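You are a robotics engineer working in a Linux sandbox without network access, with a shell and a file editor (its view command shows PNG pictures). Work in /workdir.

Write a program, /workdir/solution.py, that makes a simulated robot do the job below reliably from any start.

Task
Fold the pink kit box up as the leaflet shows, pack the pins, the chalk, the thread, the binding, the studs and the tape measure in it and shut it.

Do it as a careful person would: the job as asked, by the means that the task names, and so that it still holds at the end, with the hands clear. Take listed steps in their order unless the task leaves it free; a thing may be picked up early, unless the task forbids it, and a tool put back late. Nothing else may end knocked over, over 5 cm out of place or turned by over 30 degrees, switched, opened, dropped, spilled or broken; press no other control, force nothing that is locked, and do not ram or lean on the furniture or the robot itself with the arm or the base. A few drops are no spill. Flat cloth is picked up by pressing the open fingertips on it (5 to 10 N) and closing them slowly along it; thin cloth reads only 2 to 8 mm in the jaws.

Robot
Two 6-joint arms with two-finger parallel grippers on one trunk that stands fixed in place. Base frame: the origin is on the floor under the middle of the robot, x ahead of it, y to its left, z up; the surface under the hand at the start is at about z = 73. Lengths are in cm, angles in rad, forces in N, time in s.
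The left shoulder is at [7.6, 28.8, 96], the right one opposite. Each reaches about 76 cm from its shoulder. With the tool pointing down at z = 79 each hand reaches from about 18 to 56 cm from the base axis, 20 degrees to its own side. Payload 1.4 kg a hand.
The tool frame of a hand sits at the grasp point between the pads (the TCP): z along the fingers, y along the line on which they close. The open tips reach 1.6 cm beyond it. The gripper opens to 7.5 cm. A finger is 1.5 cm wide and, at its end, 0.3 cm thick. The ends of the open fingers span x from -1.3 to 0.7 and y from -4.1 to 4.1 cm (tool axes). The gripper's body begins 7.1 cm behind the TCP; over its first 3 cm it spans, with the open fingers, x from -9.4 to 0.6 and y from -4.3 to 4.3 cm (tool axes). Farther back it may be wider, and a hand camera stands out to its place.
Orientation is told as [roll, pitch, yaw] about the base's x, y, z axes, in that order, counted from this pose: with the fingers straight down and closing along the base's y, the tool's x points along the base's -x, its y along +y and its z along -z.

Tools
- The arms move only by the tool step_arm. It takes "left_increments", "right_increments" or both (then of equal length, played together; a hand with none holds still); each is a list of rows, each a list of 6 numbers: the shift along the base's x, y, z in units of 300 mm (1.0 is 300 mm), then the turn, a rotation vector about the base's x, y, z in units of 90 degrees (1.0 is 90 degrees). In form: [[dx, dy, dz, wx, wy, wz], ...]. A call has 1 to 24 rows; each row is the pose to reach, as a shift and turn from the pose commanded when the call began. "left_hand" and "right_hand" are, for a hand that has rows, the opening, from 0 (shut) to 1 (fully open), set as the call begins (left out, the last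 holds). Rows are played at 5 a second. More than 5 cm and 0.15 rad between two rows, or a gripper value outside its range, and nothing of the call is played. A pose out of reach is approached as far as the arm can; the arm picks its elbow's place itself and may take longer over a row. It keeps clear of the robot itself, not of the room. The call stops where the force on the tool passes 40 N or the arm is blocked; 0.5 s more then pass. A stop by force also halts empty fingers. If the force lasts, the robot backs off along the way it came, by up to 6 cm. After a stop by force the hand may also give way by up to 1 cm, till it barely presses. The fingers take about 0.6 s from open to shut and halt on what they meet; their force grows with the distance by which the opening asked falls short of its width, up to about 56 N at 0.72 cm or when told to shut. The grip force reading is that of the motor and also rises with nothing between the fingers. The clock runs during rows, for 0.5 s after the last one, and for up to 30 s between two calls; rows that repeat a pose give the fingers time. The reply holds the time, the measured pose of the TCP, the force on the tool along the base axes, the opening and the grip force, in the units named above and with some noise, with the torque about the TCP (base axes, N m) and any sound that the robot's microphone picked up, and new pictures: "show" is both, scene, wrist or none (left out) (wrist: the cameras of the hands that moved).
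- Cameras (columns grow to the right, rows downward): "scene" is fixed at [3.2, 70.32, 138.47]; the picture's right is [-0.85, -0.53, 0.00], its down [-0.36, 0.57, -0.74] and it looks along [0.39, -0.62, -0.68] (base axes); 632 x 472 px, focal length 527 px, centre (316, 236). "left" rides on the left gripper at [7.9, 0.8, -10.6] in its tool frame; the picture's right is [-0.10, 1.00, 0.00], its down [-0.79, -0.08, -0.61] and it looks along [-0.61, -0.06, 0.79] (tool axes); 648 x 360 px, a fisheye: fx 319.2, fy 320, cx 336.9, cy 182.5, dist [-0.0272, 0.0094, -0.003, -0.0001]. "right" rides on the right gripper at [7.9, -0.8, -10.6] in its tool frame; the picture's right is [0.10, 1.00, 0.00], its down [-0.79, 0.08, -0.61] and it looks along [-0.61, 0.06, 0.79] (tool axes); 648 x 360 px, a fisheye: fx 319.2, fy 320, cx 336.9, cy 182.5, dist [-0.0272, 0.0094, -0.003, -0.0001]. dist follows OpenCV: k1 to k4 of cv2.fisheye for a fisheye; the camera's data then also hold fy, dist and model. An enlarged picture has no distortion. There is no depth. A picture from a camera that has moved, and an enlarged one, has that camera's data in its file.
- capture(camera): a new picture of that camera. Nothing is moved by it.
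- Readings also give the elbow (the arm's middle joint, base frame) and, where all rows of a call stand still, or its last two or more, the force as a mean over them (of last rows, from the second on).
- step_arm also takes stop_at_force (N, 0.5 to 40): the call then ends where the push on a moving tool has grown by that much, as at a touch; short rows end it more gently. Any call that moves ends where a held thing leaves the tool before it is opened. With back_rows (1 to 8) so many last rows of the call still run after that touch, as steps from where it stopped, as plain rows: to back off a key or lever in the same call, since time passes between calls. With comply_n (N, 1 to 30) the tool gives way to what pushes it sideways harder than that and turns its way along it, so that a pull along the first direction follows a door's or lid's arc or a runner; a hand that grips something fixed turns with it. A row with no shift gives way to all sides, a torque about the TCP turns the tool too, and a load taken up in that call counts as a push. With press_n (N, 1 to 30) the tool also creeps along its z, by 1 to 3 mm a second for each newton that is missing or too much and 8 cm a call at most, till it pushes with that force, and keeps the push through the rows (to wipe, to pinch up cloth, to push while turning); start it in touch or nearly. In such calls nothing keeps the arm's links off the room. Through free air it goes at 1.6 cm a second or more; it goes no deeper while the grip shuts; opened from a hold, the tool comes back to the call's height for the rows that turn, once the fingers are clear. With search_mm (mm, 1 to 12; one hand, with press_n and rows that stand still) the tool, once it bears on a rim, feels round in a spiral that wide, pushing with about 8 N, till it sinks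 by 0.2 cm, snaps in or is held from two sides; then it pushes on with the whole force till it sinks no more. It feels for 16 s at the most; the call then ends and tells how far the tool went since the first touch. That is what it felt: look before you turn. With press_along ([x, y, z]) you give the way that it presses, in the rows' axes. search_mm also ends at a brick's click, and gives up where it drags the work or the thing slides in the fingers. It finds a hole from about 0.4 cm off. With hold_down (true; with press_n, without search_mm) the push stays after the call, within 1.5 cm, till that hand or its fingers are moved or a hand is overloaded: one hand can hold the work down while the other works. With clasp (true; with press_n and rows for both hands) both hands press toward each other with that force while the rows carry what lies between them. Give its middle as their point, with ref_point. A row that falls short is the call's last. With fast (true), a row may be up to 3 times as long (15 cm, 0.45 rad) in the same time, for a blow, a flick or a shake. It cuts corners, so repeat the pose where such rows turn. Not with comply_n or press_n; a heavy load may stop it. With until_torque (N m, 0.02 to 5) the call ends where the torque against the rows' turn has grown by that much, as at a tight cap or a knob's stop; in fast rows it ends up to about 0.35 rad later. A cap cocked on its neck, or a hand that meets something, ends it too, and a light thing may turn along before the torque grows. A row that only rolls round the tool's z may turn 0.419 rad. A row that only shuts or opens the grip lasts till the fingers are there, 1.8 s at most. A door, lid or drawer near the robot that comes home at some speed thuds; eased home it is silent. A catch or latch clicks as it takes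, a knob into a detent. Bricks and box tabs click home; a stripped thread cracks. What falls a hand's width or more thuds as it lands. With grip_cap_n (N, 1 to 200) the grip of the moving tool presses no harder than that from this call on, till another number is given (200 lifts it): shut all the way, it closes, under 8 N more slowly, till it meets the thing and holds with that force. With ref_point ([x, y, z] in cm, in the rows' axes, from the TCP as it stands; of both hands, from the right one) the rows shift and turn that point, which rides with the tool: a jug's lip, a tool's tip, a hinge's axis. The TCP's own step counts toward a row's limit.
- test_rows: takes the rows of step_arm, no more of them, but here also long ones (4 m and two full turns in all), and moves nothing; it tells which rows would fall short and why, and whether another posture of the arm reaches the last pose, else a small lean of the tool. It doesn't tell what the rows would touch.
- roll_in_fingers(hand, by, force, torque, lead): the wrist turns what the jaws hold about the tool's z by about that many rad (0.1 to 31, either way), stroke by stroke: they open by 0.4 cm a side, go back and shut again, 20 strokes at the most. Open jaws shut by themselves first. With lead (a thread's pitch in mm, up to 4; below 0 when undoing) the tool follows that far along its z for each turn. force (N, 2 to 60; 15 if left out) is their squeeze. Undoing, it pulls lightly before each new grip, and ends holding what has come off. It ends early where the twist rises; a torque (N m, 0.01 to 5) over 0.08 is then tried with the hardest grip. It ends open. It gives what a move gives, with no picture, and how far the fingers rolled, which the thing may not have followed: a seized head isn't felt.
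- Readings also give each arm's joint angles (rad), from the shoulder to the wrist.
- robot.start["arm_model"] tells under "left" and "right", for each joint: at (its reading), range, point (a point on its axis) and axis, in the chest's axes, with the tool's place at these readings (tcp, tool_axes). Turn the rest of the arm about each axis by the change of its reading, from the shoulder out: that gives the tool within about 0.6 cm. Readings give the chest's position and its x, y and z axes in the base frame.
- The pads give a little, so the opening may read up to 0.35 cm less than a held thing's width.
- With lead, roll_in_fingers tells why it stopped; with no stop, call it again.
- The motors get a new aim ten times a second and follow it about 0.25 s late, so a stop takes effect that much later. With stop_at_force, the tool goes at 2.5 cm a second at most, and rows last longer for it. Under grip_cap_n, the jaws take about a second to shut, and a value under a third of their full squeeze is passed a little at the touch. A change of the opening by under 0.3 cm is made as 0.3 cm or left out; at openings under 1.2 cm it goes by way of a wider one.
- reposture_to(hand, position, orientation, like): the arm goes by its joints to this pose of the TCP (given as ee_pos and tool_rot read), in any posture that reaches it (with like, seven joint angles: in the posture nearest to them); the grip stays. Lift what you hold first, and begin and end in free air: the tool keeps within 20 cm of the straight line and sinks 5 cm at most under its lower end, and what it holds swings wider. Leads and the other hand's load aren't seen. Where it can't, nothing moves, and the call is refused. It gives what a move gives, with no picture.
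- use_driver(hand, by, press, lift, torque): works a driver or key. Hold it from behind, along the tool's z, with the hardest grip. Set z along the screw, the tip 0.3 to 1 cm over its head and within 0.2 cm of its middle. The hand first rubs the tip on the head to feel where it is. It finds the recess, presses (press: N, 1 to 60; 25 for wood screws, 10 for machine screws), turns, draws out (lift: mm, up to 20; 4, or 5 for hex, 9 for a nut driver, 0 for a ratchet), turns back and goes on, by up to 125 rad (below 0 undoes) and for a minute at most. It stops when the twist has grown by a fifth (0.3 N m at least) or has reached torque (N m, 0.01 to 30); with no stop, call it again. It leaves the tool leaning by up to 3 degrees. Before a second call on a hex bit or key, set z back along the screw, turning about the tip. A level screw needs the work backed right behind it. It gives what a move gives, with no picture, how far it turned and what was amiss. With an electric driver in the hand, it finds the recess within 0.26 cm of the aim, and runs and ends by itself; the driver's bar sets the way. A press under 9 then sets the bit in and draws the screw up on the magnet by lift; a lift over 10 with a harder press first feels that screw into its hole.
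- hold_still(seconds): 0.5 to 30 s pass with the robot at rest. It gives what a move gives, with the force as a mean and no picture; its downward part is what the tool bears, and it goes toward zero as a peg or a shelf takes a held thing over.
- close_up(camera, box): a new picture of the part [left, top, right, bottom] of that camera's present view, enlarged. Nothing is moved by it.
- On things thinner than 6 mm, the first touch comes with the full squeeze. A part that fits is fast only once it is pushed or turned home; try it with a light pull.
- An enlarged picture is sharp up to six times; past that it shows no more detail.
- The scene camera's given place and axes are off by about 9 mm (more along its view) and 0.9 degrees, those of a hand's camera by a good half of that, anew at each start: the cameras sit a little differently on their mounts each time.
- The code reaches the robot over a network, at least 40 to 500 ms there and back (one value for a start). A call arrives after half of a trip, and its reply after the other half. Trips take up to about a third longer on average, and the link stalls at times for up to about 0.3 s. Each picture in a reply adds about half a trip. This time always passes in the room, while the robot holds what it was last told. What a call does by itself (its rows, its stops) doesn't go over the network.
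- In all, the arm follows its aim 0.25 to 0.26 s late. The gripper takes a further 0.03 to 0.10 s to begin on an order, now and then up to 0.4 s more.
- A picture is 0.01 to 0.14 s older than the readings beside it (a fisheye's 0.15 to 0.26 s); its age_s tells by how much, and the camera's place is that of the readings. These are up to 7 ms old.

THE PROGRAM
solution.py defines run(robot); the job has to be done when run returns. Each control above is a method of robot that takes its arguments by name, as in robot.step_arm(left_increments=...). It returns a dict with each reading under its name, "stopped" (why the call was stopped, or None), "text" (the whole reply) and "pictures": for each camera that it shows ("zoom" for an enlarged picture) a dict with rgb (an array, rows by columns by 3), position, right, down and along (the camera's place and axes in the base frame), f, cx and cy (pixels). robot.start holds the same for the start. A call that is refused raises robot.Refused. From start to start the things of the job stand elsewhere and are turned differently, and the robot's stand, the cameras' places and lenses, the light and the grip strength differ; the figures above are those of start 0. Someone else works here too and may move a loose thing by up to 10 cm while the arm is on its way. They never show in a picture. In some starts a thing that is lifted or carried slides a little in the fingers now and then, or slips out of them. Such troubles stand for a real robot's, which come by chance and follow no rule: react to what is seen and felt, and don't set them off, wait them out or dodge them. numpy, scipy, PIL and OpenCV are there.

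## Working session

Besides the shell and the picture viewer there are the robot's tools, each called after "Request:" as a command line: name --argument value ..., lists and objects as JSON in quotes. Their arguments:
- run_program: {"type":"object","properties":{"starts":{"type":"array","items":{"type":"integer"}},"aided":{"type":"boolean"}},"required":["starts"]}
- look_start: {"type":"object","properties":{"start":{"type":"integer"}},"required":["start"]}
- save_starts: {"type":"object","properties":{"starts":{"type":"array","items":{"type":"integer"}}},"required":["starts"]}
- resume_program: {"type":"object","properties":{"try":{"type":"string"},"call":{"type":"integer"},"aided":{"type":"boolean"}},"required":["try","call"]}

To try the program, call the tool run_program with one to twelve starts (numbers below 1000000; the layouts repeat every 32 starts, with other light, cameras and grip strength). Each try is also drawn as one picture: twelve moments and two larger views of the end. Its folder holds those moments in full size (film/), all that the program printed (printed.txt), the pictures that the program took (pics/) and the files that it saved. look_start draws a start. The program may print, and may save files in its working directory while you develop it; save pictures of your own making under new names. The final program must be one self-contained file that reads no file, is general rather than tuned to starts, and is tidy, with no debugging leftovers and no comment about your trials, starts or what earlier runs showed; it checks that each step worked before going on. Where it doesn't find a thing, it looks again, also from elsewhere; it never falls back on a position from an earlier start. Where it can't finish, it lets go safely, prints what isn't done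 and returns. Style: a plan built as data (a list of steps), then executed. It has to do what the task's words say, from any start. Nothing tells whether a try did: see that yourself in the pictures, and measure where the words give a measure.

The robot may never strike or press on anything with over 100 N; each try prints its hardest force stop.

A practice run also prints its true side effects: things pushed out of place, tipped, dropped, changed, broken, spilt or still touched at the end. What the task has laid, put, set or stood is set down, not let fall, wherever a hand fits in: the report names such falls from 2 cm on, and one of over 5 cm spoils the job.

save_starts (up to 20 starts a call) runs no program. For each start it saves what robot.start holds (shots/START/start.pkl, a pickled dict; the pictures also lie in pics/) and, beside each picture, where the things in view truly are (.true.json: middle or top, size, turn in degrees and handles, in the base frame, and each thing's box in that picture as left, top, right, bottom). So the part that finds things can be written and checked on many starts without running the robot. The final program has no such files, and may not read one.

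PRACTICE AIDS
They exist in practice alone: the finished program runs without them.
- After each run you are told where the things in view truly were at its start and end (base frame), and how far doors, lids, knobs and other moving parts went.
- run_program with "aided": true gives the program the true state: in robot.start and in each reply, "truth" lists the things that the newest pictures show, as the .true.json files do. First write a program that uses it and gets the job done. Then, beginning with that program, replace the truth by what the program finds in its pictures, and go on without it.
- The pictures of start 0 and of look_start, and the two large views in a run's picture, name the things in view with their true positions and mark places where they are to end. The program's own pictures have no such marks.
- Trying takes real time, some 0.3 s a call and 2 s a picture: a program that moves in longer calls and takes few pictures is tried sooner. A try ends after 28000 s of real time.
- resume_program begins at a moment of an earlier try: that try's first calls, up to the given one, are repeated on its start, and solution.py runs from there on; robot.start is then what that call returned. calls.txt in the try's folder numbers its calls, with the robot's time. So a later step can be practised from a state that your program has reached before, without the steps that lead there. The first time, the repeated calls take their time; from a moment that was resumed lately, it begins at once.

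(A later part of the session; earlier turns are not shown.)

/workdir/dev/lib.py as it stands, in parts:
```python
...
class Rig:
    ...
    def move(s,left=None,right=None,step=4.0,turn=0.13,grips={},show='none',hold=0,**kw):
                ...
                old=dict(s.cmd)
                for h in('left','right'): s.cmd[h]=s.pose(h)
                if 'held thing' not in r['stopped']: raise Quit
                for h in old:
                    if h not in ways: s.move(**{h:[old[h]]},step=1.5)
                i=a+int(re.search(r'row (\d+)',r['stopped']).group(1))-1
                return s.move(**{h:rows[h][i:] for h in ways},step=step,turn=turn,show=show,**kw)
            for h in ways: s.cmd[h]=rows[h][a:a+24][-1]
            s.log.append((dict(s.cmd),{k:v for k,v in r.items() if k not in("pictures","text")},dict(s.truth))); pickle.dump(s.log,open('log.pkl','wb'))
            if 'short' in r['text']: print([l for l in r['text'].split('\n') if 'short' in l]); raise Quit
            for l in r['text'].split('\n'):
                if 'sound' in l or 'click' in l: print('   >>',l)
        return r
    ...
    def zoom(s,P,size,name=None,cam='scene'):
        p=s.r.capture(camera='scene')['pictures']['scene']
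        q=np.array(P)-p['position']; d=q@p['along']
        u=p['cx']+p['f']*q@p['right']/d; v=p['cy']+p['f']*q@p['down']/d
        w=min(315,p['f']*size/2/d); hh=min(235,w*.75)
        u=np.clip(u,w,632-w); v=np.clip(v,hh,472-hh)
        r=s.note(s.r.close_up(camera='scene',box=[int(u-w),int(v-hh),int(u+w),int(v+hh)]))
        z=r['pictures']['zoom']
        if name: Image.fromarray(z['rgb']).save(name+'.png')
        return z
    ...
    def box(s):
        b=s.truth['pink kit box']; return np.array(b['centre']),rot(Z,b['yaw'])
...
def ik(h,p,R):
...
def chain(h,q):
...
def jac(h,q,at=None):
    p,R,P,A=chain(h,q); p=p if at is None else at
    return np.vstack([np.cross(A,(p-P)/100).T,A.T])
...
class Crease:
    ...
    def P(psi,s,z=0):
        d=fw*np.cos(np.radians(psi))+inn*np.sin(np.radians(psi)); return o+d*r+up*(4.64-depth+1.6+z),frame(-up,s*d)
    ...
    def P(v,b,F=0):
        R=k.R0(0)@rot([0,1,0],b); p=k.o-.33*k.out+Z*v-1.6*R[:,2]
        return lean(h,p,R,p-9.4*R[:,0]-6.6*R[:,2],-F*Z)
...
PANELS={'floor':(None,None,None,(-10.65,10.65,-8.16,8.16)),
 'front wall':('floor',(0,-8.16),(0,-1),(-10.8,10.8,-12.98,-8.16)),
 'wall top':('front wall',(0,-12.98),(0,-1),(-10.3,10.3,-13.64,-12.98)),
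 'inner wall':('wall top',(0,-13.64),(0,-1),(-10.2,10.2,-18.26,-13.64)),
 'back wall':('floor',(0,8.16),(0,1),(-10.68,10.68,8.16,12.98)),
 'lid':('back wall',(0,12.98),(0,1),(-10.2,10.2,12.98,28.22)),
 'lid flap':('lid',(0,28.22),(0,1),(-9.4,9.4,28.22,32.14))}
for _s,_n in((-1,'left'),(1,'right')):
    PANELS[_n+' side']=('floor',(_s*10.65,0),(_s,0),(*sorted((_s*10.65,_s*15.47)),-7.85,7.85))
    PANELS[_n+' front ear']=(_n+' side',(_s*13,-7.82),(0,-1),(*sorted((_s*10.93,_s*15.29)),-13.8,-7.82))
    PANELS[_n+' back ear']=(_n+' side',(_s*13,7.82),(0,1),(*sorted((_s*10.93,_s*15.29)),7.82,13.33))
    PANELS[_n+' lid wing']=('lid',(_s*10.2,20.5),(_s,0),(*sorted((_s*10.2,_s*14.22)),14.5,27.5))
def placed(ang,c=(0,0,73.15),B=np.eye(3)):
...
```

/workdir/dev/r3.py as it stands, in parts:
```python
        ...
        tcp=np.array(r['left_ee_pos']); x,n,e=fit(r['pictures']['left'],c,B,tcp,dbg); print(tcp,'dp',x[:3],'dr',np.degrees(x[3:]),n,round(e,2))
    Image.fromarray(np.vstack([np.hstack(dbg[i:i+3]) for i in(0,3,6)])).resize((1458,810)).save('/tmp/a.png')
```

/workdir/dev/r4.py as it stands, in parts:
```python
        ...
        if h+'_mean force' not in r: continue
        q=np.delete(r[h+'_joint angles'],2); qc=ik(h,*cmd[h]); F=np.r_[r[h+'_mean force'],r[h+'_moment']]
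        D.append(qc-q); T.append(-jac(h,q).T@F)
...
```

```bash
cd /workdir; cat > dev/eye.py <<'E'
from lib import *
from scipy.ndimage import map_coordinates
def mirrored(half): return half+[(-x,y) for x,y in half[::-1]]
def flipped(poly,s): return poly if s>0 else [(-x,y) for x,y in poly[::-1]]
# name: parent, point on hinge, outward, outline (anticlockwise), lines y=.. or x=.. that are creases
SHEET={'floor':(None,None,None,mirrored([(10.65,-8.16),(10.65,8.16)])),
 'front wall':('floor',(0,-8.16),(0,-1),mirrored([(10.75,-12.98),(10.75,-8.16)])),
 'wall top':('front wall',(0,-12.98),(0,-1),mirrored([(10.35,-13.64),(10.35,-12.98)])),
 'inner wall':('wall top',(0,-13.64),(0,-1),mirrored([(10.15,-18.26),(10.35,-13.64)])),
 'back wall':('floor',(0,8.16),(0,1),mirrored([(10.68,8.16),(10.68,12.98)])),
 'lid':('back wall',(0,12.98),(0,1),mirrored([(10.2,12.98),(10.2,28.22)])),
 'lid flap':('lid',(0,28.22),(0,1),mirrored([(9.72,28.22),(8.58,32.14)]))}
for _s,_n in((-1,'left '),(1,'right ')):
    SHEET[_n+'side']=('floor',(_s*10.65,0),(_s,0),flipped([(10.65,-7.82),(15.47,-7.82),(15.47,7.82),(10.65,7.82)],_s))
    SHEET[_n+'front ear']=(_n+'side',(0,-7.82),(0,-1),flipped([(10.93,-7.82),(10.93,-13.8),(14.35,-13.8),(15.29,-11.75),(15.29,-7.82)],_s))
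    SHEET[_n+'back ear']=(_n+'side',(0,7.82),(0,1),flipped([(10.93,7.82),(15.28,7.82),(15.28,11.35),(14.28,13.33),(10.93,13.33)],_s))
    SHEET[_n+'lid wing']=('lid',(_s*10.2,0),(_s,0),flipped([(10.2,13.4),(11.79,14.12),(12.61,15.04),(13.41,16.27),(14.22,17.96),(14.22,25.95),(10.2,27.53)],_s))
    SHEET[_n+'tab']=('inner wall',(0,-18.26),(0,-1),flipped([(4.1,-18.26),(4.28,-18.55),(7.48,-18.55),(7.66,-18.26)],_s))
NAMES=list(SHEET); HALF=.15
def _shape():
    normal=np.zeros((len(NAMES),9,3)); limit=np.ones((len(NAMES),9)); cut=np.zeros((len(NAMES),9),bool); rim=[]
    for i,n in enumerate(NAMES):
        poly=np.array(SHEET[n][3],float); creases=[v[1:3] for k,v in SHEET.items() if v[0] and(k==n or v[0]==n) and 'tab' not in k]
        normal[i,:2]=Z,-Z; limit[i,:2]=HALF
        for j,(a,b) in enumerate(zip(poly,np.roll(poly,-1,0))):
            L=np.linalg.norm(b-a); d=(b-a)/L; normal[i,j+2,:2]=d[1],-d[0]; limit[i,j+2]=normal[i,j+2,:2]@a
            cut[i,j+2]=not any(abs((a-o)@out)+abs((b-o)@out)<.01 for o,out in creases)
            k=int(L/.6)
            rim+=[(i,*(a+d*L*(m+.5)/k),z,*d,0) for m in range(k) for z in(HALF,-HALF)]
    rim=np.array(rim); return normal,limit,cut,rim[:,0].astype(int),rim[:,1:4],rim[:,4:]
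NORMAL,BOUND,CUT,RIM_OF,RIM,RIM_DIR=_shape()
def spin(axis,deg):
    a=np.radians(deg); K=np.array([[0,-axis[2],axis[1]],[axis[2],0,-axis[0]],[-axis[1],axis[0],0.]]); return np.eye(3)+np.sin(a)*K+(1-np.cos(a))*K@K
def frames(box):
    R=np.zeros((len(NAMES),3,3)); T=np.zeros((len(NAMES),3)); R[0]=spin(Z,box['yaw']); T[0]=box['x'],box['y'],73+HALF
    for i,n in enumerate(NAMES[1:],1):
        par,o,out,_=SHEET[n]; p=NAMES.index(par); H=spin((out[1],-out[0],0),box.get(n,0)); o=np.array([*o,0.])
        R[i]=R[p]@H; T[i]=T[p]+R[p]@(o-H@o)
    return R,T
def cast(R,T,origin,rays):
    depth=np.full(len(rays),np.inf); pink=np.zeros(len(rays),bool)
    for i in range(len(NAMES)):
        k=len(SHEET[NAMES[i]][3])+2; N=NORMAL[i,:k]@R[i].T; rate=rays@N.T; gap=BOUND[i,:k]-N@(origin-T[i])
        t=gap/np.where(abs(rate)<1e-9,1e-9,rate); enter=np.where(rate<0,t,-np.inf); j=enter.argmax(1); near=enter[np.arange(len(j)),j]
        hit=(near<np.where(rate<0,np.inf,t).min(1))&(near>0)&(near<depth); depth[hit]=near[hit]; pink[hit]=~CUT[i,j[hit]]
    return pink,depth
def project(cam,P):
    q=P-cam['position']; x,y,z=q@cam['right'],q@cam['down'],q@cam['along']
    if cam.get('model')=='fisheye':
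        r=np.hypot(x,y)+1e-9; t=np.arctan2(r,z); k=cam['dist']; t2=t*t
        s=np.where(t<1.2,t*(1+t2*(k[0]+t2*(k[1]+t2*(k[2]+t2*k[3]))))/r,1e3)
    else: s=1/np.maximum(z,1e-3)
    return np.stack([cam['cx']+cam['f']*x*s,cam['cy']+cam.get('fy',cam['f'])*y*s],-1)
def moved(cam,x,about):
    R=Rot.from_rotvec(x[3:]).as_matrix(); c=dict(cam)
    c['position']=about+R@(cam['position']-about)+x[:3]
    for k in('right','down','along'): c[k]=R@cam[k]
    return c
def pinkness(rgb):
    f=np.log(cv2.GaussianBlur(rgb.astype('f4'),(0,0),.7)+6); a,b=f[...,0]-f[...,1],f[...,2]-f[...,1]
    m=(a>.26)&(a<.7)&(abs(b)<.14)&(f[...,0]>4.6)
    a0,b0=(np.median(a[m]),np.median(b[m])) if m.sum()>800 else (.38,-.01)
    a0=min(a0,.45)
    s=np.clip(np.minimum.reduce([1+(a-a0)/.28,1+(b-b0)/.32,(a0+.85-a)/.3,(b0+.5-b)/.3]),0,1)
    dark=((f.max(-1)<np.log(105))&(s<.5)&(b-b0>-.2)).astype('u1')
    hand=cv2.dilate(cv2.morphologyEx(dark,cv2.MORPH_OPEN,np.ones((9,9),'u1')),np.ones((7,7),'u1'))
    return np.where(hand>0,np.nan,s).astype('f4')
def rim(R,T,idx): return np.einsum('nij,nj->ni',R[RIM_OF[idx]],RIM[idx])+T[RIM_OF[idx]]
def edges(cam,box,img,reach):
    R,T=frames(box); idx=np.arange(len(RIM)); P=rim(R,T,idx); u=project(cam,P); H,W=img.shape
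    idx=idx[(u[:,0]>3)&(u[:,0]<W-4)&(u[:,1]>3)&(u[:,1]<H-4)]; P,u=P[idx],u[idx]
    V=P-cam['position']; V/=np.linalg.norm(V,axis=1)[:,None]; D=np.einsum('nij,nj->ni',R[RIM_OF[idx]],RIM_DIR[idx]); S=np.cross(V,D); sin=np.linalg.norm(S,axis=1); S/=sin[:,None]+1e-9
    n=len(idx); side=np.concatenate([V+k*S/cam['f'] for k in(.4,-.4,2,-2)]); pk,_=cast(R,T,cam['position'],side); a,b,a2,b2=pk.reshape(4,n)
    keep=(a!=b)&(a==a2)&(b==b2)&(sin>.25); idx,P,u,D=idx[keep],P[keep],u[keep],D[keep]; S=S[keep]*np.where(a[keep],-1,1)[:,None]
    t=project(cam,P+.05*D)-u; t/=np.linalg.norm(t,axis=1)[:,None]; nn=np.c_[t[:,1],-t[:,0]]; nn*=np.sign(((project(cam,P+.05*S)-u)*nn).sum(1))[:,None]
    s=np.arange(-reach-2,reach+2.1,.5); Q=u[:,None]+nn[:,None]*s[:,None]
    G=sum(map_coordinates(img,[Q[...,1]+k*t[:,1:],Q[...,0]+k*t[:,:1]],order=1,cval=np.nan) for k in(-2,0,2))/3
    step=(G[:,:-8]+G[:,1:-7]+G[:,2:-6]-G[:,6:-2]-G[:,7:-1]-G[:,8:])/3; seen=np.isfinite(step[:,step.shape[1]//2]); step=np.nan_to_num(step)
    k=(step*(1-.4*(s[4:-4]/reach)**2)).argmax(1); r=np.arange(len(k)); good=step[r,k]>.4
    win=np.nan_to_num(G[r[:,None],k[:,None]+np.arange(9)]); hi,lo=win[:,:2].mean(1),win[:,-2:].mean(1)
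    off=s[k]-.25+.5*np.clip((win-lo[:,None])/(hi-lo+1e-6)[:,None],0,1).sum(1)
    return idx,u,nn,off,good,seen
def draw(cam,box,img,reach=4):
    im=cam['rgb'].copy(); idx,u,nn,off,good,seen=edges(cam,box,img,reach)
    for q,g,s in zip(u,good&(abs(off)<2),seen): cv2.circle(im,(int(round(q[0])),int(round(q[1]))),1,(0,255,0) if g else (255,255,0) if s else (0,0,255),-1)
    return im
E
cat > dev/r5.py <<'E'
from eye import *
import sys,time
from scipy.optimize import least_squares
def camfit(cam,box,tcp):
    img=pinkness(cam['rgb']); x=np.zeros(6); R,T=frames(box)
    for W in(40,25,12,6,4,4):
        idx,u,nn,off,good,seen=edges(moved(cam,x,tcp),box,img,W); P=rim(R,T,idx[good]); m=(u+nn*off[:,None])[good]; nn=nn[good]
        r=least_squares(lambda x:np.r_[((project(moved(cam,x,tcp),P)-m)*nn).sum(1),x[:3]/3,x[3:]/.2],x,loss='cauchy',f_scale=max(.7,W/6)); x=r.x
    return x,P,m,nn,np.median(abs(r.fun)),draw(moved(cam,x,tcp),box,img),np.sqrt(np.diag(np.linalg.inv(r.jac.T@r.jac))),(good&seen).sum()/max(1,seen.sum())
for s in(28,13):
    out,c,B,am=pickle.load(open(f'../runs/064_start{s}/cal.pkl','rb')); box=dict(x=c[0],y=c[1],yaw=np.degrees(np.arctan2(B[1,0],B[0,0]))); ims=[]; t0=time.time()
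    for o in out:
        h=o['h']; cam=o['r']['pictures'][h]; tcp=np.array(o['r'][h+'_ee_pos']); x,P,m,nn,e,im,sd,fr=camfit(cam,box,tcp); ims.append(im); o.update(x=x,P=P,m=m,nn=nn,fr=fr)
        if s==28: print(h[0],tcp,np.array(o['r'][h+'_joint angles']),'dp',x[:3],'dr',np.degrees(x[3:]).round(1),len(P),round(e,2),round(fr,2),round(sd[:3].max(),2))
    print(time.time()-t0); pickle.dump((out,box),open(f'/tmp/cal{s}.pkl','wb'))
    if s==28: Image.fromarray(np.vstack([np.hstack(ims[i:i+3]) for i in(0,3,40)])).save('/tmp/a.png')
E
cd dev; python3 r5.py
```

```text
l [48.37 15.22 83.7 ] [ 0.44  0.99  0.    0.95  1.37  1.6  -1.44] dp [-0.08 -0.35 -0.12] dr [-2.1  2.2  0.6] 208 0.08 0.95 0.03
l [40.6   2.31 83.22] [0.61 0.91 0.   1.1  1.14 1.57 0.75] dp [0.5  0.82 0.12] dr [-0.5  2.3  0.4] 104 0.06 0.76 0.07
l [33.29  9.53 81.72] [ 0.43  0.22  0.    2.47 -0.15  1.22  0.39] dp [0.12 0.5  0.07] dr [-0.5  1.7 -1.1] 149 0.05 0.95 0.07
l [30.3  10.79 88.62] [ 0.99  0.41  0.    1.84  1.04  1.97 -0.95] dp [ 0.14  0.06 -0.45] dr [0.1 3.1 0.6] 135 0.09 0.96 0.12
l [30.33 21.34 89.98] [ 0.68  0.28  0.    1.96  1.08  1.97 -0.52] dp [ 0.18 -0.21 -0.47] dr [-1.2  2.2  0.5] 171 0.06 0.92 0.19
l [33.53  9.56 85.26] [0.18 0.36 0.   2.42 0.07 0.74 1.77] dp [0.08 0.78 0.06] dr [-1.4  1.7 -0.6] 192 0.08 0.96 0.07
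l [30.31  5.23 87.7 ] [ 0.92  0.24  0.    1.99  0.75  1.58 -1.4 ] dp [ 0.11  0.14 -0.33] dr [ 0.5  3.8 -0.6] 97 0.1 0.84 0.14
l [45.16 17.35 86.18] [0.24 0.73 0.   1.31 1.1  1.57 0.72] dp [0.29 0.35 0.39] dr [-1.5  1.9  0.1] 144 0.07 0.94 0.07
l [53.6  13.67 84.72] [0.24 0.99 0.   0.9  1.25 1.57 1.78] dp [-0.29  0.72  0.23] dr [-1.4  2.2  0.1] 100 0.05 0.8 0.12
l [40.23 14.74 85.68] [0.16 0.53 0.   1.76 0.77 1.15 0.74] dp [0.32 0.44 0.42] dr [-1.5  1.8  0.1] 132 0.05 0.86 0.08
l [43.29  6.89 83.4 ] [0.45 0.59 0.   1.69 0.5  1.33 0.2 ] dp [0.34 0.65 0.13] dr [-1.   2.  -0.4] 139 0.05 0.84 0.05
l [42.17  4.31 81.91] [0.59 0.96 0.   1.05 1.12 1.56 0.28] dp [0.51 0.59 0.11] dr [-1.   2.2  0.3] 126 0.04 0.83 0.06
l [52.31  0.49 82.86] [0.38 1.26 0.   0.56 1.16 1.17 1.15] dp [0.15 0.93 0.05] dr [-0.9  2.4 -0.3] 110 0.05 0.8 0.07
l [39.7   8.63 85.08] [ 0.43  0.9   0.    1.12  1.28  1.16 -0.33] dp [0.75 0.22 0.21] dr [-1.7  1.6  0.9] 161 0.11 0.92 0.05
l [21.13 -2.07 88.21] [0.98 0.58 0.   1.5  1.16 1.42 0.73] dp [0.84 0.84 0.13] dr [-0.1  2.2  0.6] 168 0.05 0.89 0.12
l [35.68 17.51 84.92] [ 0.53  0.29  0.    2.03  0.83  1.57 -1.67] dp [-0.34 -0.18 -0.17] dr [-1.8  2.7  0.1] 130 0.06 0.9 0.09
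l [50.73  9.41 86.88] [0.35 0.9  0.   0.98 1.26 1.57 1.83] dp [-0.28  0.76  0.19] dr [-1.3  2.5 -0.1] 133 0.07 0.89 0.1
l [33.01 13.2  86.  ] [ 0.74 -0.01  0.    2.44  0.29  1.66 -1.43] dp [-0.11  0.08 -0.4 ] dr [-0.5  2.9 -1.2] 156 0.08 0.88 0.12
l [30.65 17.42 85.9 ] [ 0.76  0.78  0.    1.57  1.41  1.92 -0.58] dp [ 0.18  0.05 -0.34] dr [-1.   2.2  1.9] 140 0.14 0.86 0.12
l [24.09  7.08 85.58] [ 1.    0.32  0.    1.96  0.87  1.57 -0.66] dp [0.41 0.08 0.09] dr [1. 3. 0.] 85 0.07 0.92 0.29
l [32.24 15.89 84.42] [ 0.39 -0.15  0.    2.73  0.01  1.13 -1.79] dp [-0.36 -0.11 -0.1 ] dr [-1.4  2.2 -1.6] 118 0.08 0.85 0.14
l [33.66  3.73 85.97] [ 0.87  0.46  0.    1.75  0.94  1.56 -1.77] dp [-0.11  0.33 -0.25] dr [-0.2  3.5  0.2] 96 0.11 0.92 0.12
l [42.27 16.12 85.89] [0.41 0.79 0.   1.23 1.22 1.71 0.1 ] dp [ 0.44 -0.02  0.17] dr [-1.5  1.9  0.4] 145 0.09 0.89 0.07
l [39.23 19.15 88.01] [ 0.29  0.65  0.    1.39  1.42  1.27 -1.59] dp [ 0.37 -0.56  0.33] dr [-2.1  1.8  0.8] 121 0.07 0.94 0.19
l [22.81 14.53 84.99] [0.61 0.1  0.   2.27 0.78 1.57 0.75] dp [0.44 0.62 0.22] dr [-0.8  2.1  0.4] 121 0.06 0.79 0.07
l [40.3  12.34 86.55] [ 0.51  0.51  0.    1.62  0.95  1.41 -1.14] dp [ 0.13 -0.17  0.06] dr [-1.5  2.6 -0.4] 123 0.07 0.92 0.16
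l [33.84  1.49 83.81] [0.73 0.72 0.   1.41 1.01 1.57 0.57] dp [0.53 0.72 0.11] dr [-0.3  2.2  0.3] 145 0.06 0.93 0.06
l [22.89 11.99 85.07] [0.73 0.19 0.   2.16 0.8  1.57 0.53] dp [0.47 0.31 0.28] dr [ 0.   2.2 -0.1] 83 0.06 0.58 0.13
l [51.63  6.29 82.9 ] [0.28 1.06 0.   0.94 1.   1.16 0.99] dp [0.28 0.74 0.19] dr [-1.   2.1 -0.2] 77 0.06 0.81 0.16
l [52.85 12.18 84.13] [ 0.45  0.54  0.    2.19 -0.47  1.59 -1.81] dp [-0.17 -0.05 -0.73] dr [-0.5  2.5 -2.1] 136 0.1 0.98 0.06
l [35.18 16.17 87.63] [0.35 0.37 0.   1.8  0.97 1.57 0.78] dp [0.21 0.35 0.37] dr [-1.2  1.9  0.1] 154 0.05 0.92 0.07
l [36.85 21.96 86.27] [ 0.39  0.22  0.    2.06  0.87  1.57 -1.9 ] dp [-0.4  -0.28 -0.02] dr [-1.9  2.5  0.4] 107 0.07 0.79 0.17
l [27.47  4.82 87.17] [ 0.96  0.49  0.    1.67  1.02  1.73 -0.12] dp [ 0.47  0.45 -0.12] dr [-0.4  2.6  0.3] 160 0.1 0.95 0.1
l [47.71 14.74 88.95] [ 0.44  0.81  0.    1.05  1.27  1.58 -1.03] dp [ 0.1  -0.16 -0.08] dr [-2.   2.3  0. ] 171 0.11 0.94 0.07
r [23.33  3.16 82.25] [1.09 0.69 0.   1.54 0.92 1.57 0.03] dp [ 0.41  0.52 -0.01] dr [-0.5 -0.6 -0.6] 121 0.06 0.62 0.06
r [43.55 -0.66 85.69] [ 0.78  0.76  0.    1.28  0.94  1.64 -1.3 ] dp [-0.61  0.55 -0.03] dr [-0.2 -0.2 -0.5] 177 0.07 0.82 0.04
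r [35.9   6.34 82.71] [ 1.    0.87  0.    1.21  0.94  1.69 -0.91] dp [-0.07  0.64 -0.02] dr [-0.7 -0.1 -0.5] 118 0.07 0.76 0.17
r [45.29  0.11 81.45] [ 0.74  1.05  0.    0.9   1.18  1.57 -1.4 ] dp [-0.57  0.5  -0.02] dr [-0.2 -0.3 -0.6] 170 0.08 0.92 0.03
r [41.28 -2.4  87.24] [ 0.68  1.    0.    0.77  1.38  1.57 -0.13] dp [0.29 0.45 0.03] dr [-0.5 -0.3 -0.5] 154 0.07 0.88 0.07
r [33.64  6.7  87.46] [0.83 0.81 0.   1.11 1.23 1.57 1.5 ] dp [ 0.44 -0.77 -0.12] dr [-0.6 -0.6 -0.6] 160 0.07 0.83 0.08
r [31.44 -5.53 83.2 ] [1.1  0.72 0.   1.67 0.91 2.43 0.39] dp [0.31 0.52 0.15] dr [ 0.1 -0.6 -0.6] 144 0.05 0.81 0.19
r [27.93  3.15 84.71] [ 1.1   0.6   0.    1.58  0.97  1.58 -1.41] dp [-0.33  0.48  0.05] dr [-0.7 -0.  -0.3] 105 0.14 0.74 0.14
r [42.33  8.03 88.77] [ 0.93  0.95  0.    0.84  1.22  1.7  -1.71] dp [-0.82  0.26 -0.17] dr [-0.3 -0.  -0.4] 123 0.06 0.71 0.12
r [23.79  6.78 80.8 ] [1.02 0.71 0.   1.56 0.88 1.57 1.35] dp [ 0.77 -0.41 -0.13] dr [-0.9 -0.6 -0.5] 64 0.06 0.53 0.13
r [30.46 -1.82 89.68] [ 0.86  0.76  0.    1.14  1.4   1.52 -0.25] dp [ 0.34  0.73 -0.05] dr [-0.3 -0.6 -0.5] 203 0.06 0.88 0.07
r [20.59  4.34 81.27] [1.09 0.66 0.   1.63 0.86 1.57 0.76] dp [ 0.73  0.2  -0.  ] dr [-1.1 -0.7 -0.5] 32 0.05 0.49 1.88
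r [40.4   2.78 88.36] [0.46 0.55 0.   1.92 0.09 0.89 1.63] dp [ 0.04 -0.61 -0.61] dr [-0.8  0.  -0.7] 113 0.06 0.65 0.08
r [24.3   3.95 84.97] [1.07 0.78 0.   1.28 1.2  1.69 0.59] dp [0.91 0.53 0.01] dr [-0.8 -0.7 -0.5] 85 0.08 0.76 0.14
r [42.16 -3.1  88.44] [ 0.73  0.82  0.    1.05  1.27  1.57 -1.19] dp [-0.43  0.62  0.01] dr [-0.2 -0.3 -0.5] 215 0.07 0.91 0.06
r [27.72  5.03 85.19] [ 1.02  0.81  0.    1.2   1.14  1.57 -0.09] dp [ 0.4   0.5  -0.06] dr [-0.6 -0.5 -0.8] 146 0.06 0.74 0.07
r [35.15  0.31 82.06] [ 0.84  0.71  0.    1.5   0.78  1.59 -0.27] dp [0.12 0.42 0.14] dr [-0.4 -0.3 -0.5] 174 0.07 0.89 0.05
r [38.98  8.32 88.32] [ 1.17  0.81  0.    1.47  0.59  2.41 -1.69] dp [-0.77  0.13 -0.71] dr [-0.3 -0.6 -0.5] 130 0.07 0.83 0.1
r [26.45 -3.07 86.19] [ 1.19  0.51  0.    1.78  0.89  2.01 -0.48] dp [ 0.01  0.71 -0.11] dr [ 0.1 -0.4 -0.7] 211 0.08 0.87 0.09
r [25.4   0.4  81.19] [ 1.01  0.66  0.    1.62  0.91  1.41 -0.73] dp [0.12 0.7  0.11] dr [-0.4 -0.5 -0.2] 85 0.36 0.63 0.07
r [26.36  8.59 85.  ] [ 1.18  0.59  0.    1.59  0.8   1.57 -1.44] dp [-0.25  0.56 -0.05] dr [-1.3  0.5 -0. ] 84 0.13 0.8 0.31
r [42.39  0.66 83.37] [ 0.63  0.72  0.    1.44  0.61  1.33 -0.13] dp [0.22 0.13 0.22] dr [-0.6 -0.3 -0.6] 153 0.07 0.87 0.06
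5.9398033618927
6.178295373916626
```

View /tmp/a.png

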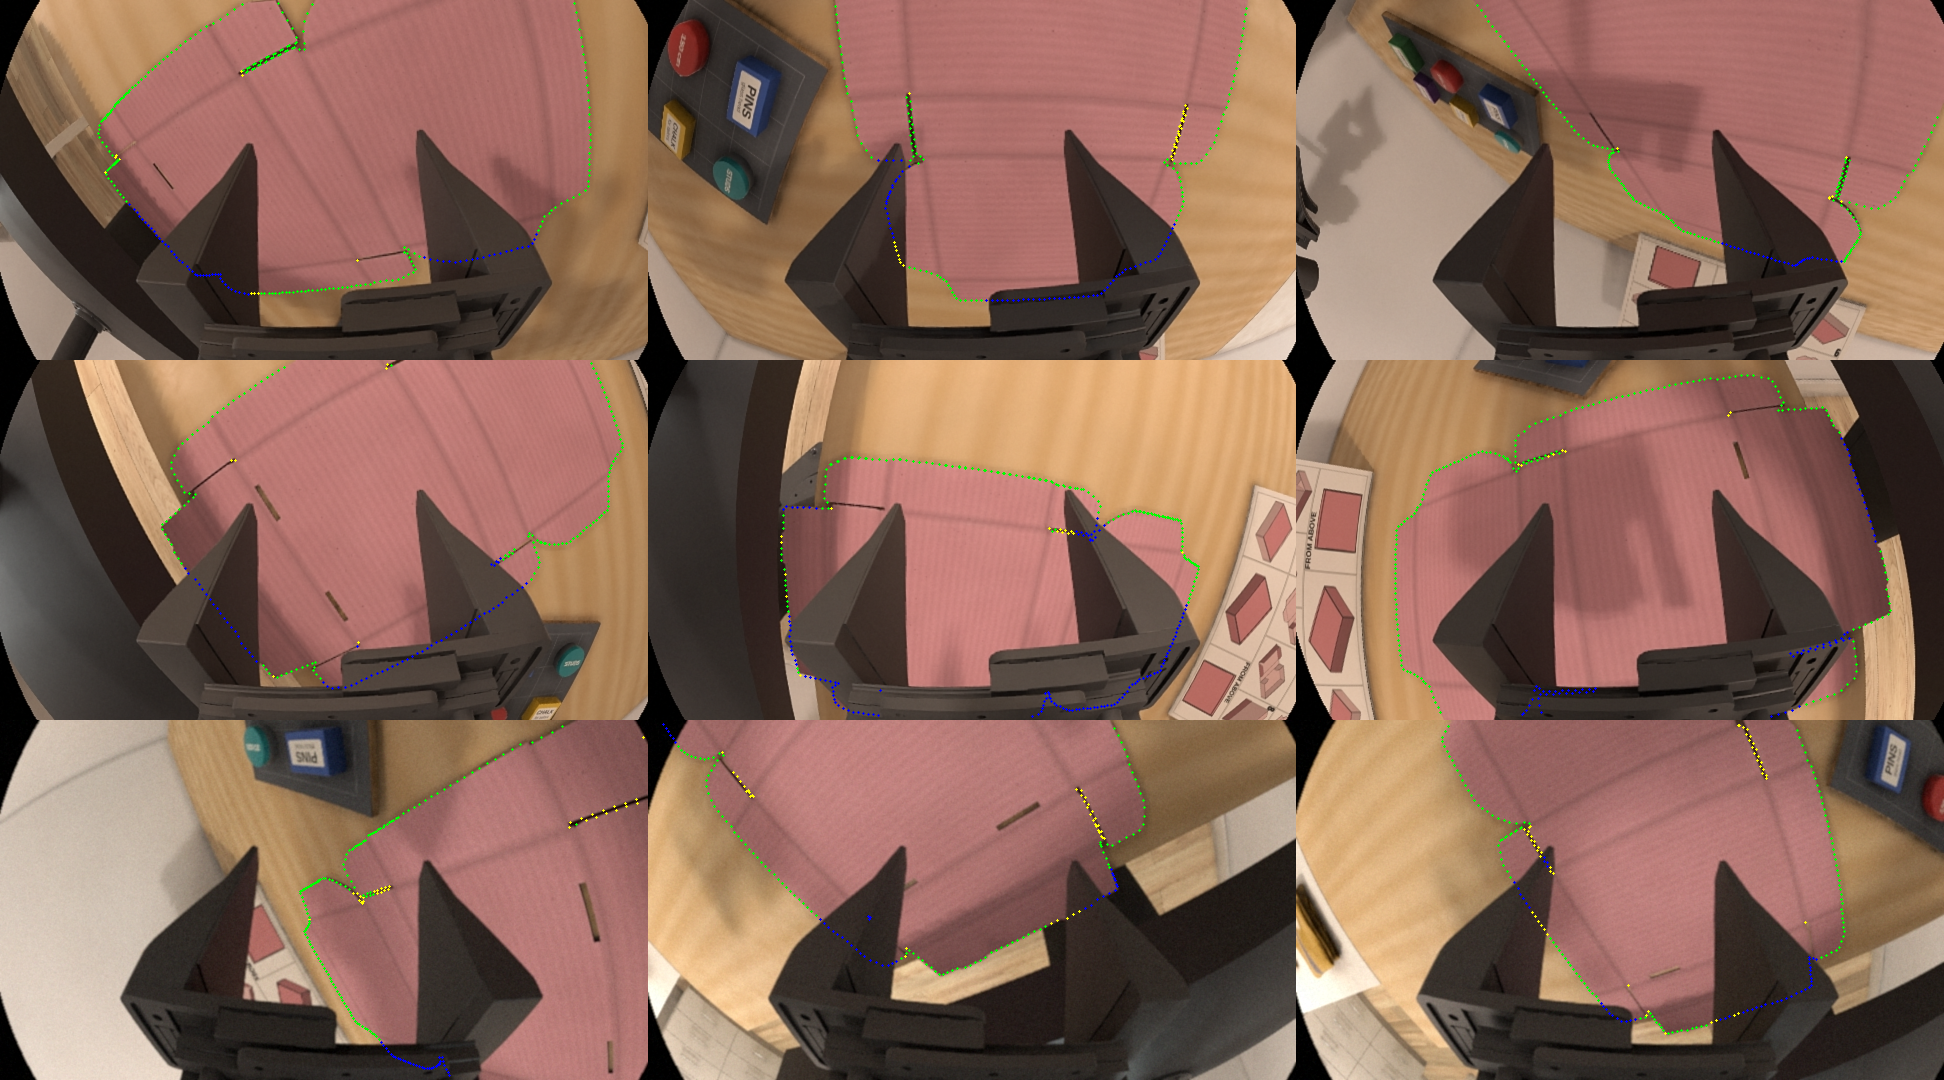

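```bash
cd /workdir/dev; cat > r6.py <<'E'
from eye import *
from scipy.optimize import least_squares
def grav(h,q):
    p,R,P,A=chain(h,q); C=[((P[1]+P[2])/2,1.47,2),((P[2]+P[3])/2,.98,3),((P[3]+P[4])/2,.47,4),(P[4]+2*R[:,2],.4,5),(P[4]+8*R[:,2]+.7*R[:,0],.75,6)]
    return np.array([sum(A[j]@np.cross((c-P[j])/100,-9.81*m*Z) for c,m,k in C if j<k) for j in range(6)])
def twist(o,th,terms):
    d=th[:6].copy(); i=12; w=np.zeros(3); v=np.zeros(3)
    for t in terms:
        if t=='flex': d+=th[i:i+6]*o['tau']/[1,5,5,1,1,1]; i+=6
        if t=='lash': d+=th[i:i+6]*np.tanh(o['tau']/.1); i+=6
        if t=='dir': d+=th[i:i+6]*o['dir']; i+=6
        if t=='gain': d+=th[i:i+6]*(o['q']-[.6,.6,1.6,.9,1.57,0]); i+=6
        if t=='len': v=v+th[i:i+3]*20+(o['J'][2]-o['J'][1])*th[i+3]+(o['J'][3]-o['J'][2])*th[i+4]+(o['J'][4]-o['J'][3])*th[i+5]; i+=6
    w=d@o['A']; v=v+d@np.cross(o['A'],o['tcp']-o['J']); wm=o['R']@th[9:12]
    return np.r_[v+o['R']@th[6:9]*20+np.cross(wm,o['tcp']-o['cam']['position']),w+wm],v,w
for s in(28,13):
    out,box=pickle.load(open(f'/tmp/cal{s}.pkl','rb'))
    for h in('left','right'):
        O=[o for o in out if o['h']==h and o['fr']>.6 and len(o['P'])>80]
        for o in O:
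            q=np.delete(o['r'][h+'_joint angles'],2); p,R,J,A=chain(h,q); o.update(q=q,J=J,A=A,R=R,tcp=np.array(o['r'][h+'_ee_pos']),cam=o['r']['pictures'][h],tau=grav(h,q),dir=np.tanh((ik(h,*o['cmd'])-q)/.005))
        for terms in([],['flex'],['lash'],['dir'],['gain'],['len'],['flex','lash'],['flex','len'],['flex','lash','dir','gain','len']):
            n=12+6*len(terms)
            def res(th,split=False):
                r=[((project(moved(o['cam'],twist(o,th,terms)[0],o['tcp']),o['P'][::3]@spin(Z,th[-1]*20).T+(np.eye(3)-spin(Z,th[-1]*20))@[box['x'],box['y'],0])-o['m'][::3])*o['nn'][::3]).sum(1) for o in O]
                return r if split else np.r_[np.concatenate(r),th/.03]
            r=least_squares(res,np.zeros(n+1),loss='cauchy',f_scale=1.5,max_nfev=15); E=np.array([o['x']-twist(o,r.x,terms)[0] for o in O])
            print(s,h,len(O),terms,'px',np.median(abs(r.fun)).round(2),'tip',np.sqrt(np.mean(E[:,:3]**2,0)),'deg',np.degrees(np.sqrt(np.mean(E[:,3:]**2,0))))
            if terms in(['flex'],['flex','lash']): print('     off',np.degrees(r.x[:6]),'mount',r.x[6:9]*20,np.degrees(r.x[9:12]),np.degrees(r.x[12:-1]),r.x[-1]*20)
E
python3 r6.py
```

```text
28 left 32 [] px 1.29 tip [0.24 0.42 0.13] deg [0.49 0.29 1.63]
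28 left 32 ['flex'] px 0.86 tip [0.26 0.45 0.1 ] deg [0.64 0.27 1.79]
     off [-1.97 -0.37 -1.    1.72 -2.75 -1.46] mount [-0.45 -0.13  0.25] [-0.21 -0.31 -1.42] [ 0.    0.07  0.88  0.86  1.06 -6.41] 1.8660582981345695
28 left 32 ['lash'] px 1.13 tip [0.25 0.41 0.09] deg [0.54 0.25 1.69]
28 left 32 ['dir'] px 0.87 tip [0.22 0.33 0.14] deg [0.39 0.38 1.42]
28 left 32 ['gain'] px 0.66 tip [0.16 0.34 0.13] deg [0.51 0.27 1.42]
28 left 32 ['len'] px 0.61 tip [0.15 0.17 0.11] deg [0.46 0.28 0.47]
28 left 32 ['flex', 'lash'] px 0.84 tip [0.27 0.46 0.1 ] deg [0.67 0.24 1.85]
     off [-2.01 -0.15 -0.52  1.74 -2.78 -1.54] mount [-0.43 -0.2   0.25] [-0.25 -0.36 -1.53] [-0.    0.06  0.86  0.72  0.44 -0.16  0.   -0.15 -0.52  0.09  0.21 -0.67] 1.9284904385257238
28 left 32 ['flex', 'len'] px 0.59 tip [0.1  0.18 0.1 ] deg [0.5  0.22 0.34]
28 left 32 ['flex', 'lash', 'dir', 'gain', 'len'] px 0.45 tip [0.12 0.15 0.09] deg [0.46 0.18 0.2 ]
28 right 20 [] px 0.6 tip [0.21 0.14 0.06] deg [0.34 0.24 0.32]
28 right 20 ['flex'] px 0.5 tip [0.21 0.15 0.07] deg [0.43 0.26 0.22]
     off [ 0.02 -0.78  0.51 -0.28  0.41 -0.25] mount [-0.82  0.12  0.09] [ 0.11 -0.09  0.64] [0.   0.14 0.27 0.64 0.59 6.96] 0.2042440807788705
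28 right 20 ['lash'] px 0.49 tip [0.21 0.14 0.07] deg [0.37 0.23 0.25]
28 right 20 ['dir'] px 0.54 tip [0.19 0.15 0.06] deg [0.3  0.24 0.28]
28 right 20 ['gain'] px 0.47 tip [0.13 0.15 0.07] deg [0.36 0.24 0.34]
28 right 20 ['len'] px 0.46 tip [0.12 0.14 0.07] deg [0.38 0.24 0.2 ]
28 right 20 ['flex', 'lash'] px 0.46 tip [0.21 0.14 0.07] deg [0.39 0.24 0.22]
     off [ 0.04 -0.28  0.36 -0.26  0.42 -0.1 ] mount [-0.81  0.1   0.02] [ 0.14 -0.07  0.49] [ 0.    0.1  -0.04  0.24  0.1  -0.01 -0.   -0.28  0.36  0.14  0.14  0.95] 0.203463607134715
28 right 20 ['flex', 'len'] px 0.4 tip [0.13 0.16 0.07] deg [0.41 0.26 0.22]
28 right 20 ['flex', 'lash', 'dir', 'gain', 'len'] px 0.3 tip [0.11 0.16 0.06] deg [0.4  0.22 0.19]
13 left 32 [] px 1.55 tip [0.24 0.35 0.12] deg [0.39 0.5  0.48]
13 left 32 ['flex'] px 0.96 tip [0.15 0.3  0.09] deg [0.38 0.41 0.5 ]
     off [ 0.57  1.21 -1.97  2.35  1.51 -0.43] mount [-0.34 -0.02  0.7 ] [-0.13  0.49 -0.38] [-0.   -0.33  0.12  1.3  -0.43 -0.19] -0.3467346390489365
13 left 32 ['lash'] px 1.08 tip [0.2  0.31 0.12] deg [0.51 0.54 0.67]
13 left 32 ['dir'] px 1.09 tip [0.21 0.35 0.12] deg [0.31 0.38 0.28]
13 left 32 ['gain'] px 0.7 tip [0.12 0.14 0.07] deg [0.33 0.33 0.41]
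13 left 32 ['len'] px 0.53 tip [0.09 0.1  0.07] deg [0.19 0.25 0.2 ]
13 left 32 ['flex', 'lash'] px 0.94 tip [0.16 0.29 0.09] deg [0.38 0.42 0.48]
     off [ 0.56  0.54 -0.96  2.24  1.49 -0.38] mount [-0.34 -0.03  0.69] [-0.15  0.49 -0.34] [-0.   -0.3   0.21  1.06  0.2  -0.09  0.    0.54 -0.96  0.06 -0.21 -0.04] -0.32194983537095406
13 left 32 ['flex', 'len'] px 0.46 tip [0.09 0.12 0.05] deg [0.21 0.19 0.27]
13 left 32 ['flex', 'lash', 'dir', 'gain', 'len'] px 0.34 tip [0.07 0.11 0.05] deg [0.21 0.11 0.26]
13 right 22 [] px 1.24 tip [0.51 0.21 0.51] deg [0.69 1.08 1.16]
13 right 22 ['flex'] px 0.81 tip [0.43 0.24 0.34] deg [0.47 0.84 1.13]
     off [ 0.53 -4.32  3.21 -3.62 -1.02 -1.6 ] mount [ 0.48 -0.25 -0.7 ] [-0.05 -0.25 -1.36] [-0.    1.25 -0.88 -0.03 -0.09  2.99] 1.0436819092511234
13 right 22 ['lash'] px 1.2 tip [0.55 0.27 0.41] deg [0.64 1.23 0.95]
13 right 22 ['dir'] px 0.99 tip [0.52 0.23 0.48] deg [0.69 1.07 1.3 ]
13 right 22 ['gain'] px 0.82 tip [0.37 0.24 0.23] deg [0.35 0.66 1.03]
13 right 22 ['len'] px 0.59 tip [0.57 0.73 0.11] deg [0.2  0.22 3.67]
13 right 22 ['flex', 'lash'] px 0.77 tip [0.41 0.22 0.28] deg [0.53 0.7  1.24]
     off [ 0.6  -2.06  1.35 -2.21 -0.98 -1.56] mount [ 0.44 -0.27 -0.73] [-0.03 -0.3  -1.51] [ 0.    1.2  -0.32 -0.19 -1.76  0.12  0.   -2.06  1.35 -1.56  0.38  0.18] 1.2179582874823682
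13 right 22 ['flex', 'len'] px 0.5 tip [0.28 0.32 0.13] deg [0.15 0.29 1.46]
13 right 22 ['flex', 'lash', 'dir', 'gain', 'len'] px 0.4 tip [0.42 0.58 0.11] deg [0.22 0.25 2.71]
```

```bash
cd /workdir
cat ortho.py | head -40; python3 - <<'E'
import json,glob,numpy as np,pickle
for s in range(32):
    T={}
    for f in glob.glob(f'shots/{s}/pics/*.true.json'):
        j=json.load(open(f)); L=j if isinstance(j,list) else j.get('things',j)
        for t in L: T[t['name']]=t
    st=pickle.load(open(f'shots/{s}/start.pkl','rb'))
    b=T.get('pink kit box',{}); w=T.get('small work board',{})
    print(s,b.get('centre'),b.get('yaw'),w.get('centre'),w.get('yaw'),np.round(st['pictures']['scene']['position']),st['left_ee_pos'],[n for n in T if 'kit box' not in n and n not in('pins','chalk','thread','binding','studs','tape measure','small work board') and 'goal' not in n])
E
```

```text
import pickle,numpy as np,cv2
def proj(p,P):
    q=P-p['position']; x=q@p['right'];y=q@p['down'];z=q@p['along']
    return p['cx']+p['f']*x/z,p['cy']+p['f']*y/z
S=3
xs=np.arange(100,0,-1/S); ys=np.arange(75,-55,-1/S)
X,Y=np.meshgrid(xs,ys,indexing='ij'); P=np.stack([X,Y,np.full_like(X,73)],-1)
for k in range(2):
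    rows=[]
    for s in range(16*k,16*k+16):
        p=pickle.load(open(f'shots/{s}/start.pkl','rb'))['pictures']['scene']
        u,v=proj(p,P)
        im=cv2.remap(p['rgb'],u.astype('f4'),v.astype('f4'),cv2.INTER_LINEAR)
        for x in range(0,100,20): cv2.line(im,(0,(100-x)*S),(9999,(100-x)*S),(0,0,255),1)
        for y in range(-40,80,20): cv2.line(im,((75-y)*S,0),((75-y)*S,999),(0,0,255) if y else (255,0,0),1)
        cv2.putText(im,str(s),(5,20),0,.7,(0,255,0),2)
        rows.append(im)
    W=np.vstack([np.hstack(rows[i*4:i*4+4]) for i in range(4)])
    cv2.imwrite(f'/tmp/o{k}.png',W[...,::-1])
0 [34.5, 25.1, 73.1] -103.0 [44.4, -27.1, 73.4] -160.0 [  3.  70. 138.] [32.62, 7.28, 94.38] []
1 [35.0, 8.4, 73.1] -21.0 [34.4, -28.9, 73.4] 117.0 [-59.  88. 200.] [27.15, -2.39, 94.49] []
2 [33.4, 25.7, 73.1] 11.0 None None [ 14.  -1. 186.] [32.13, 22.81, 97.21] []
3 [35.7, 22.5, 73.1] -50.0 [38.5, -13.3, 73.4] 26.0 [ 20. 111. 157.] [25.71, 8.4, 99.42] []
4 [30.0, 17.3, 73.1] -55.0 None None [ 40. -19. 184.] [25.33, 10.21, 101.87] []
5 [32.2, 27.2, 73.1] -19.0 [35.2, -19.0, 73.4] 96.0 [ 21.  88. 148.] [27.16, 3.78, 97.09] []
6 [33.5, 21.8, 73.1] -94.0 [43.5, -18.7, 73.4] 174.0 [ 45.  59. 156.] [25.64, 9.04, 99.53] []
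7 [29.8, 8.7, 73.1] -71.0 [40.2, -23.4, 73.4] 58.0 [ 40.  71. 139.] [27.32, 1.89, 94.34] []
8 [36.0, 25.1, 73.1] 16.0 [45.3, -22.5, 73.4] 110.0 [-12.  87. 123.] [31.46, 10.7, 94.32] []
9 [37.7, 15.1, 73.1] -76.0 [43.9, -25.8, 73.4] -53.0 [ 32.  72. 142.] [27.28, 2.32, 94.31] []
10 [41.5, 18.7, 73.1] -75.0 None None [ 31.  76. 144.] [31.77, 9.94, 94.34] []
11 [41.1, 19.3, 73.1] -90.0 [40.5, -15.3, 73.4] -13.0 [ 12.  86. 175.] [32.24, 8.34, 94.3] []
12 [43.1, 24.2, 73.1] 11.0 [50.4, -20.6, 73.4] 150.0 [-15. 105. 156.] [26.08, 8.45, 99.33] []
13 [52.6, 20.3, 73.1] 25.0 None None [ 37.  83. 146.] [31.9, 10.24, 94.39] []
14 [37.3, 20.4, 73.1] -60.0 [42.3, -28.3, 73.4] -107.0 [ 42.  82. 137.] [26.97, 3.89, 98.64] []
15 [41.7, 11.1, 73.1] -33.0 [37.3, -26.7, 73.4] 171.0 [ 24.  76. 144.] [27.3, 1.17, 94.42] []
16 [36.9, 13.4, 73.1] -98.0 [43.3, -28.2, 73.4] 29.0 [ 30.  77. 138.] [27.09, 3.4, 99.58] []
17 [40.9, 13.9, 73.1] 56.0 [31.2, -25.9, 73.4] 136.0 [-53. 163. 209.] [27.05, -3.0, 94.52] []
18 [42.4, 15.1, 73.1] -88.0 [51.2, -17.3, 73.4] -61.0 [ 41.  76. 134.] [31.94, 9.06, 94.22] []
19 [48.1, 23.5, 73.1] 43.0 None None [-12. 104. 161.] [36.6, 14.82, 94.32] []
20 [39.4, 11.8, 73.1] -82.0 [32.2, -19.4, 73.4] -172.0 [ 24.  99. 161.] [27.07, 4.24, 98.89] []
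21 [43.5, 19.1, 73.1] 28.0 [33.6, -24.3, 73.4] -77.0 [-36. 121. 204.] [26.98, 3.91, 98.9] []
22 [51.9, 24.2, 73.1] -15.0 [43.6, -15.1, 73.4] 172.0 [ 29.  88. 141.] [26.05, 8.47, 99.85] []
23 [37.2, 20.1, 73.1] -67.0 [34.2, -23.0, 73.4] -157.0 [ 17. 111. 155.] [27.04, 3.39, 99.53] []
24 [45.9, 25.7, 73.1] -22.0 [46.3, -22.6, 73.4] 13.0 [ 30.  80. 152.] [26.55, 5.98, 97.57] []
25 [48.5, 24.7, 73.1] 155.0 [47.3, -26.6, 73.4] -62.0 [  0.  96. 165.] [26.72, 6.11, 96.98] []
26 [38.6, 23.3, 73.1] 47.0 [37.0, -17.1, 73.4] 167.0 [ 22.  90. 145.] [30.75, 13.05, 100.22] []
27 [37.6, 18.6, 73.1] 8.0 [50.2, -23.4, 73.4] -98.0 [ 12.  69. 153.] [27.16, 3.12, 94.41] []
28 [32.7, 8.0, 73.1] -87.0 [38.9, -25.2, 73.4] -36.0 [ 34.  60. 151.] [27.36, 0.99, 94.36] []
29 [31.6, 20.5, 73.1] -62.0 [44.8, -16.0, 73.4] -92.0 [  3.  80. 134.] [26.06, 7.93, 101.09] []
30 [33.2, 21.5, 73.1] -18.0 [44.8, -18.1, 73.4] 116.0 [ 41.  84. 145.] [32.07, 9.2, 94.4] []
31 [34.6, 14.7, 73.1] -63.0 None None [ 10.  73. 142.] [32.45, 8.15, 94.24] []
```

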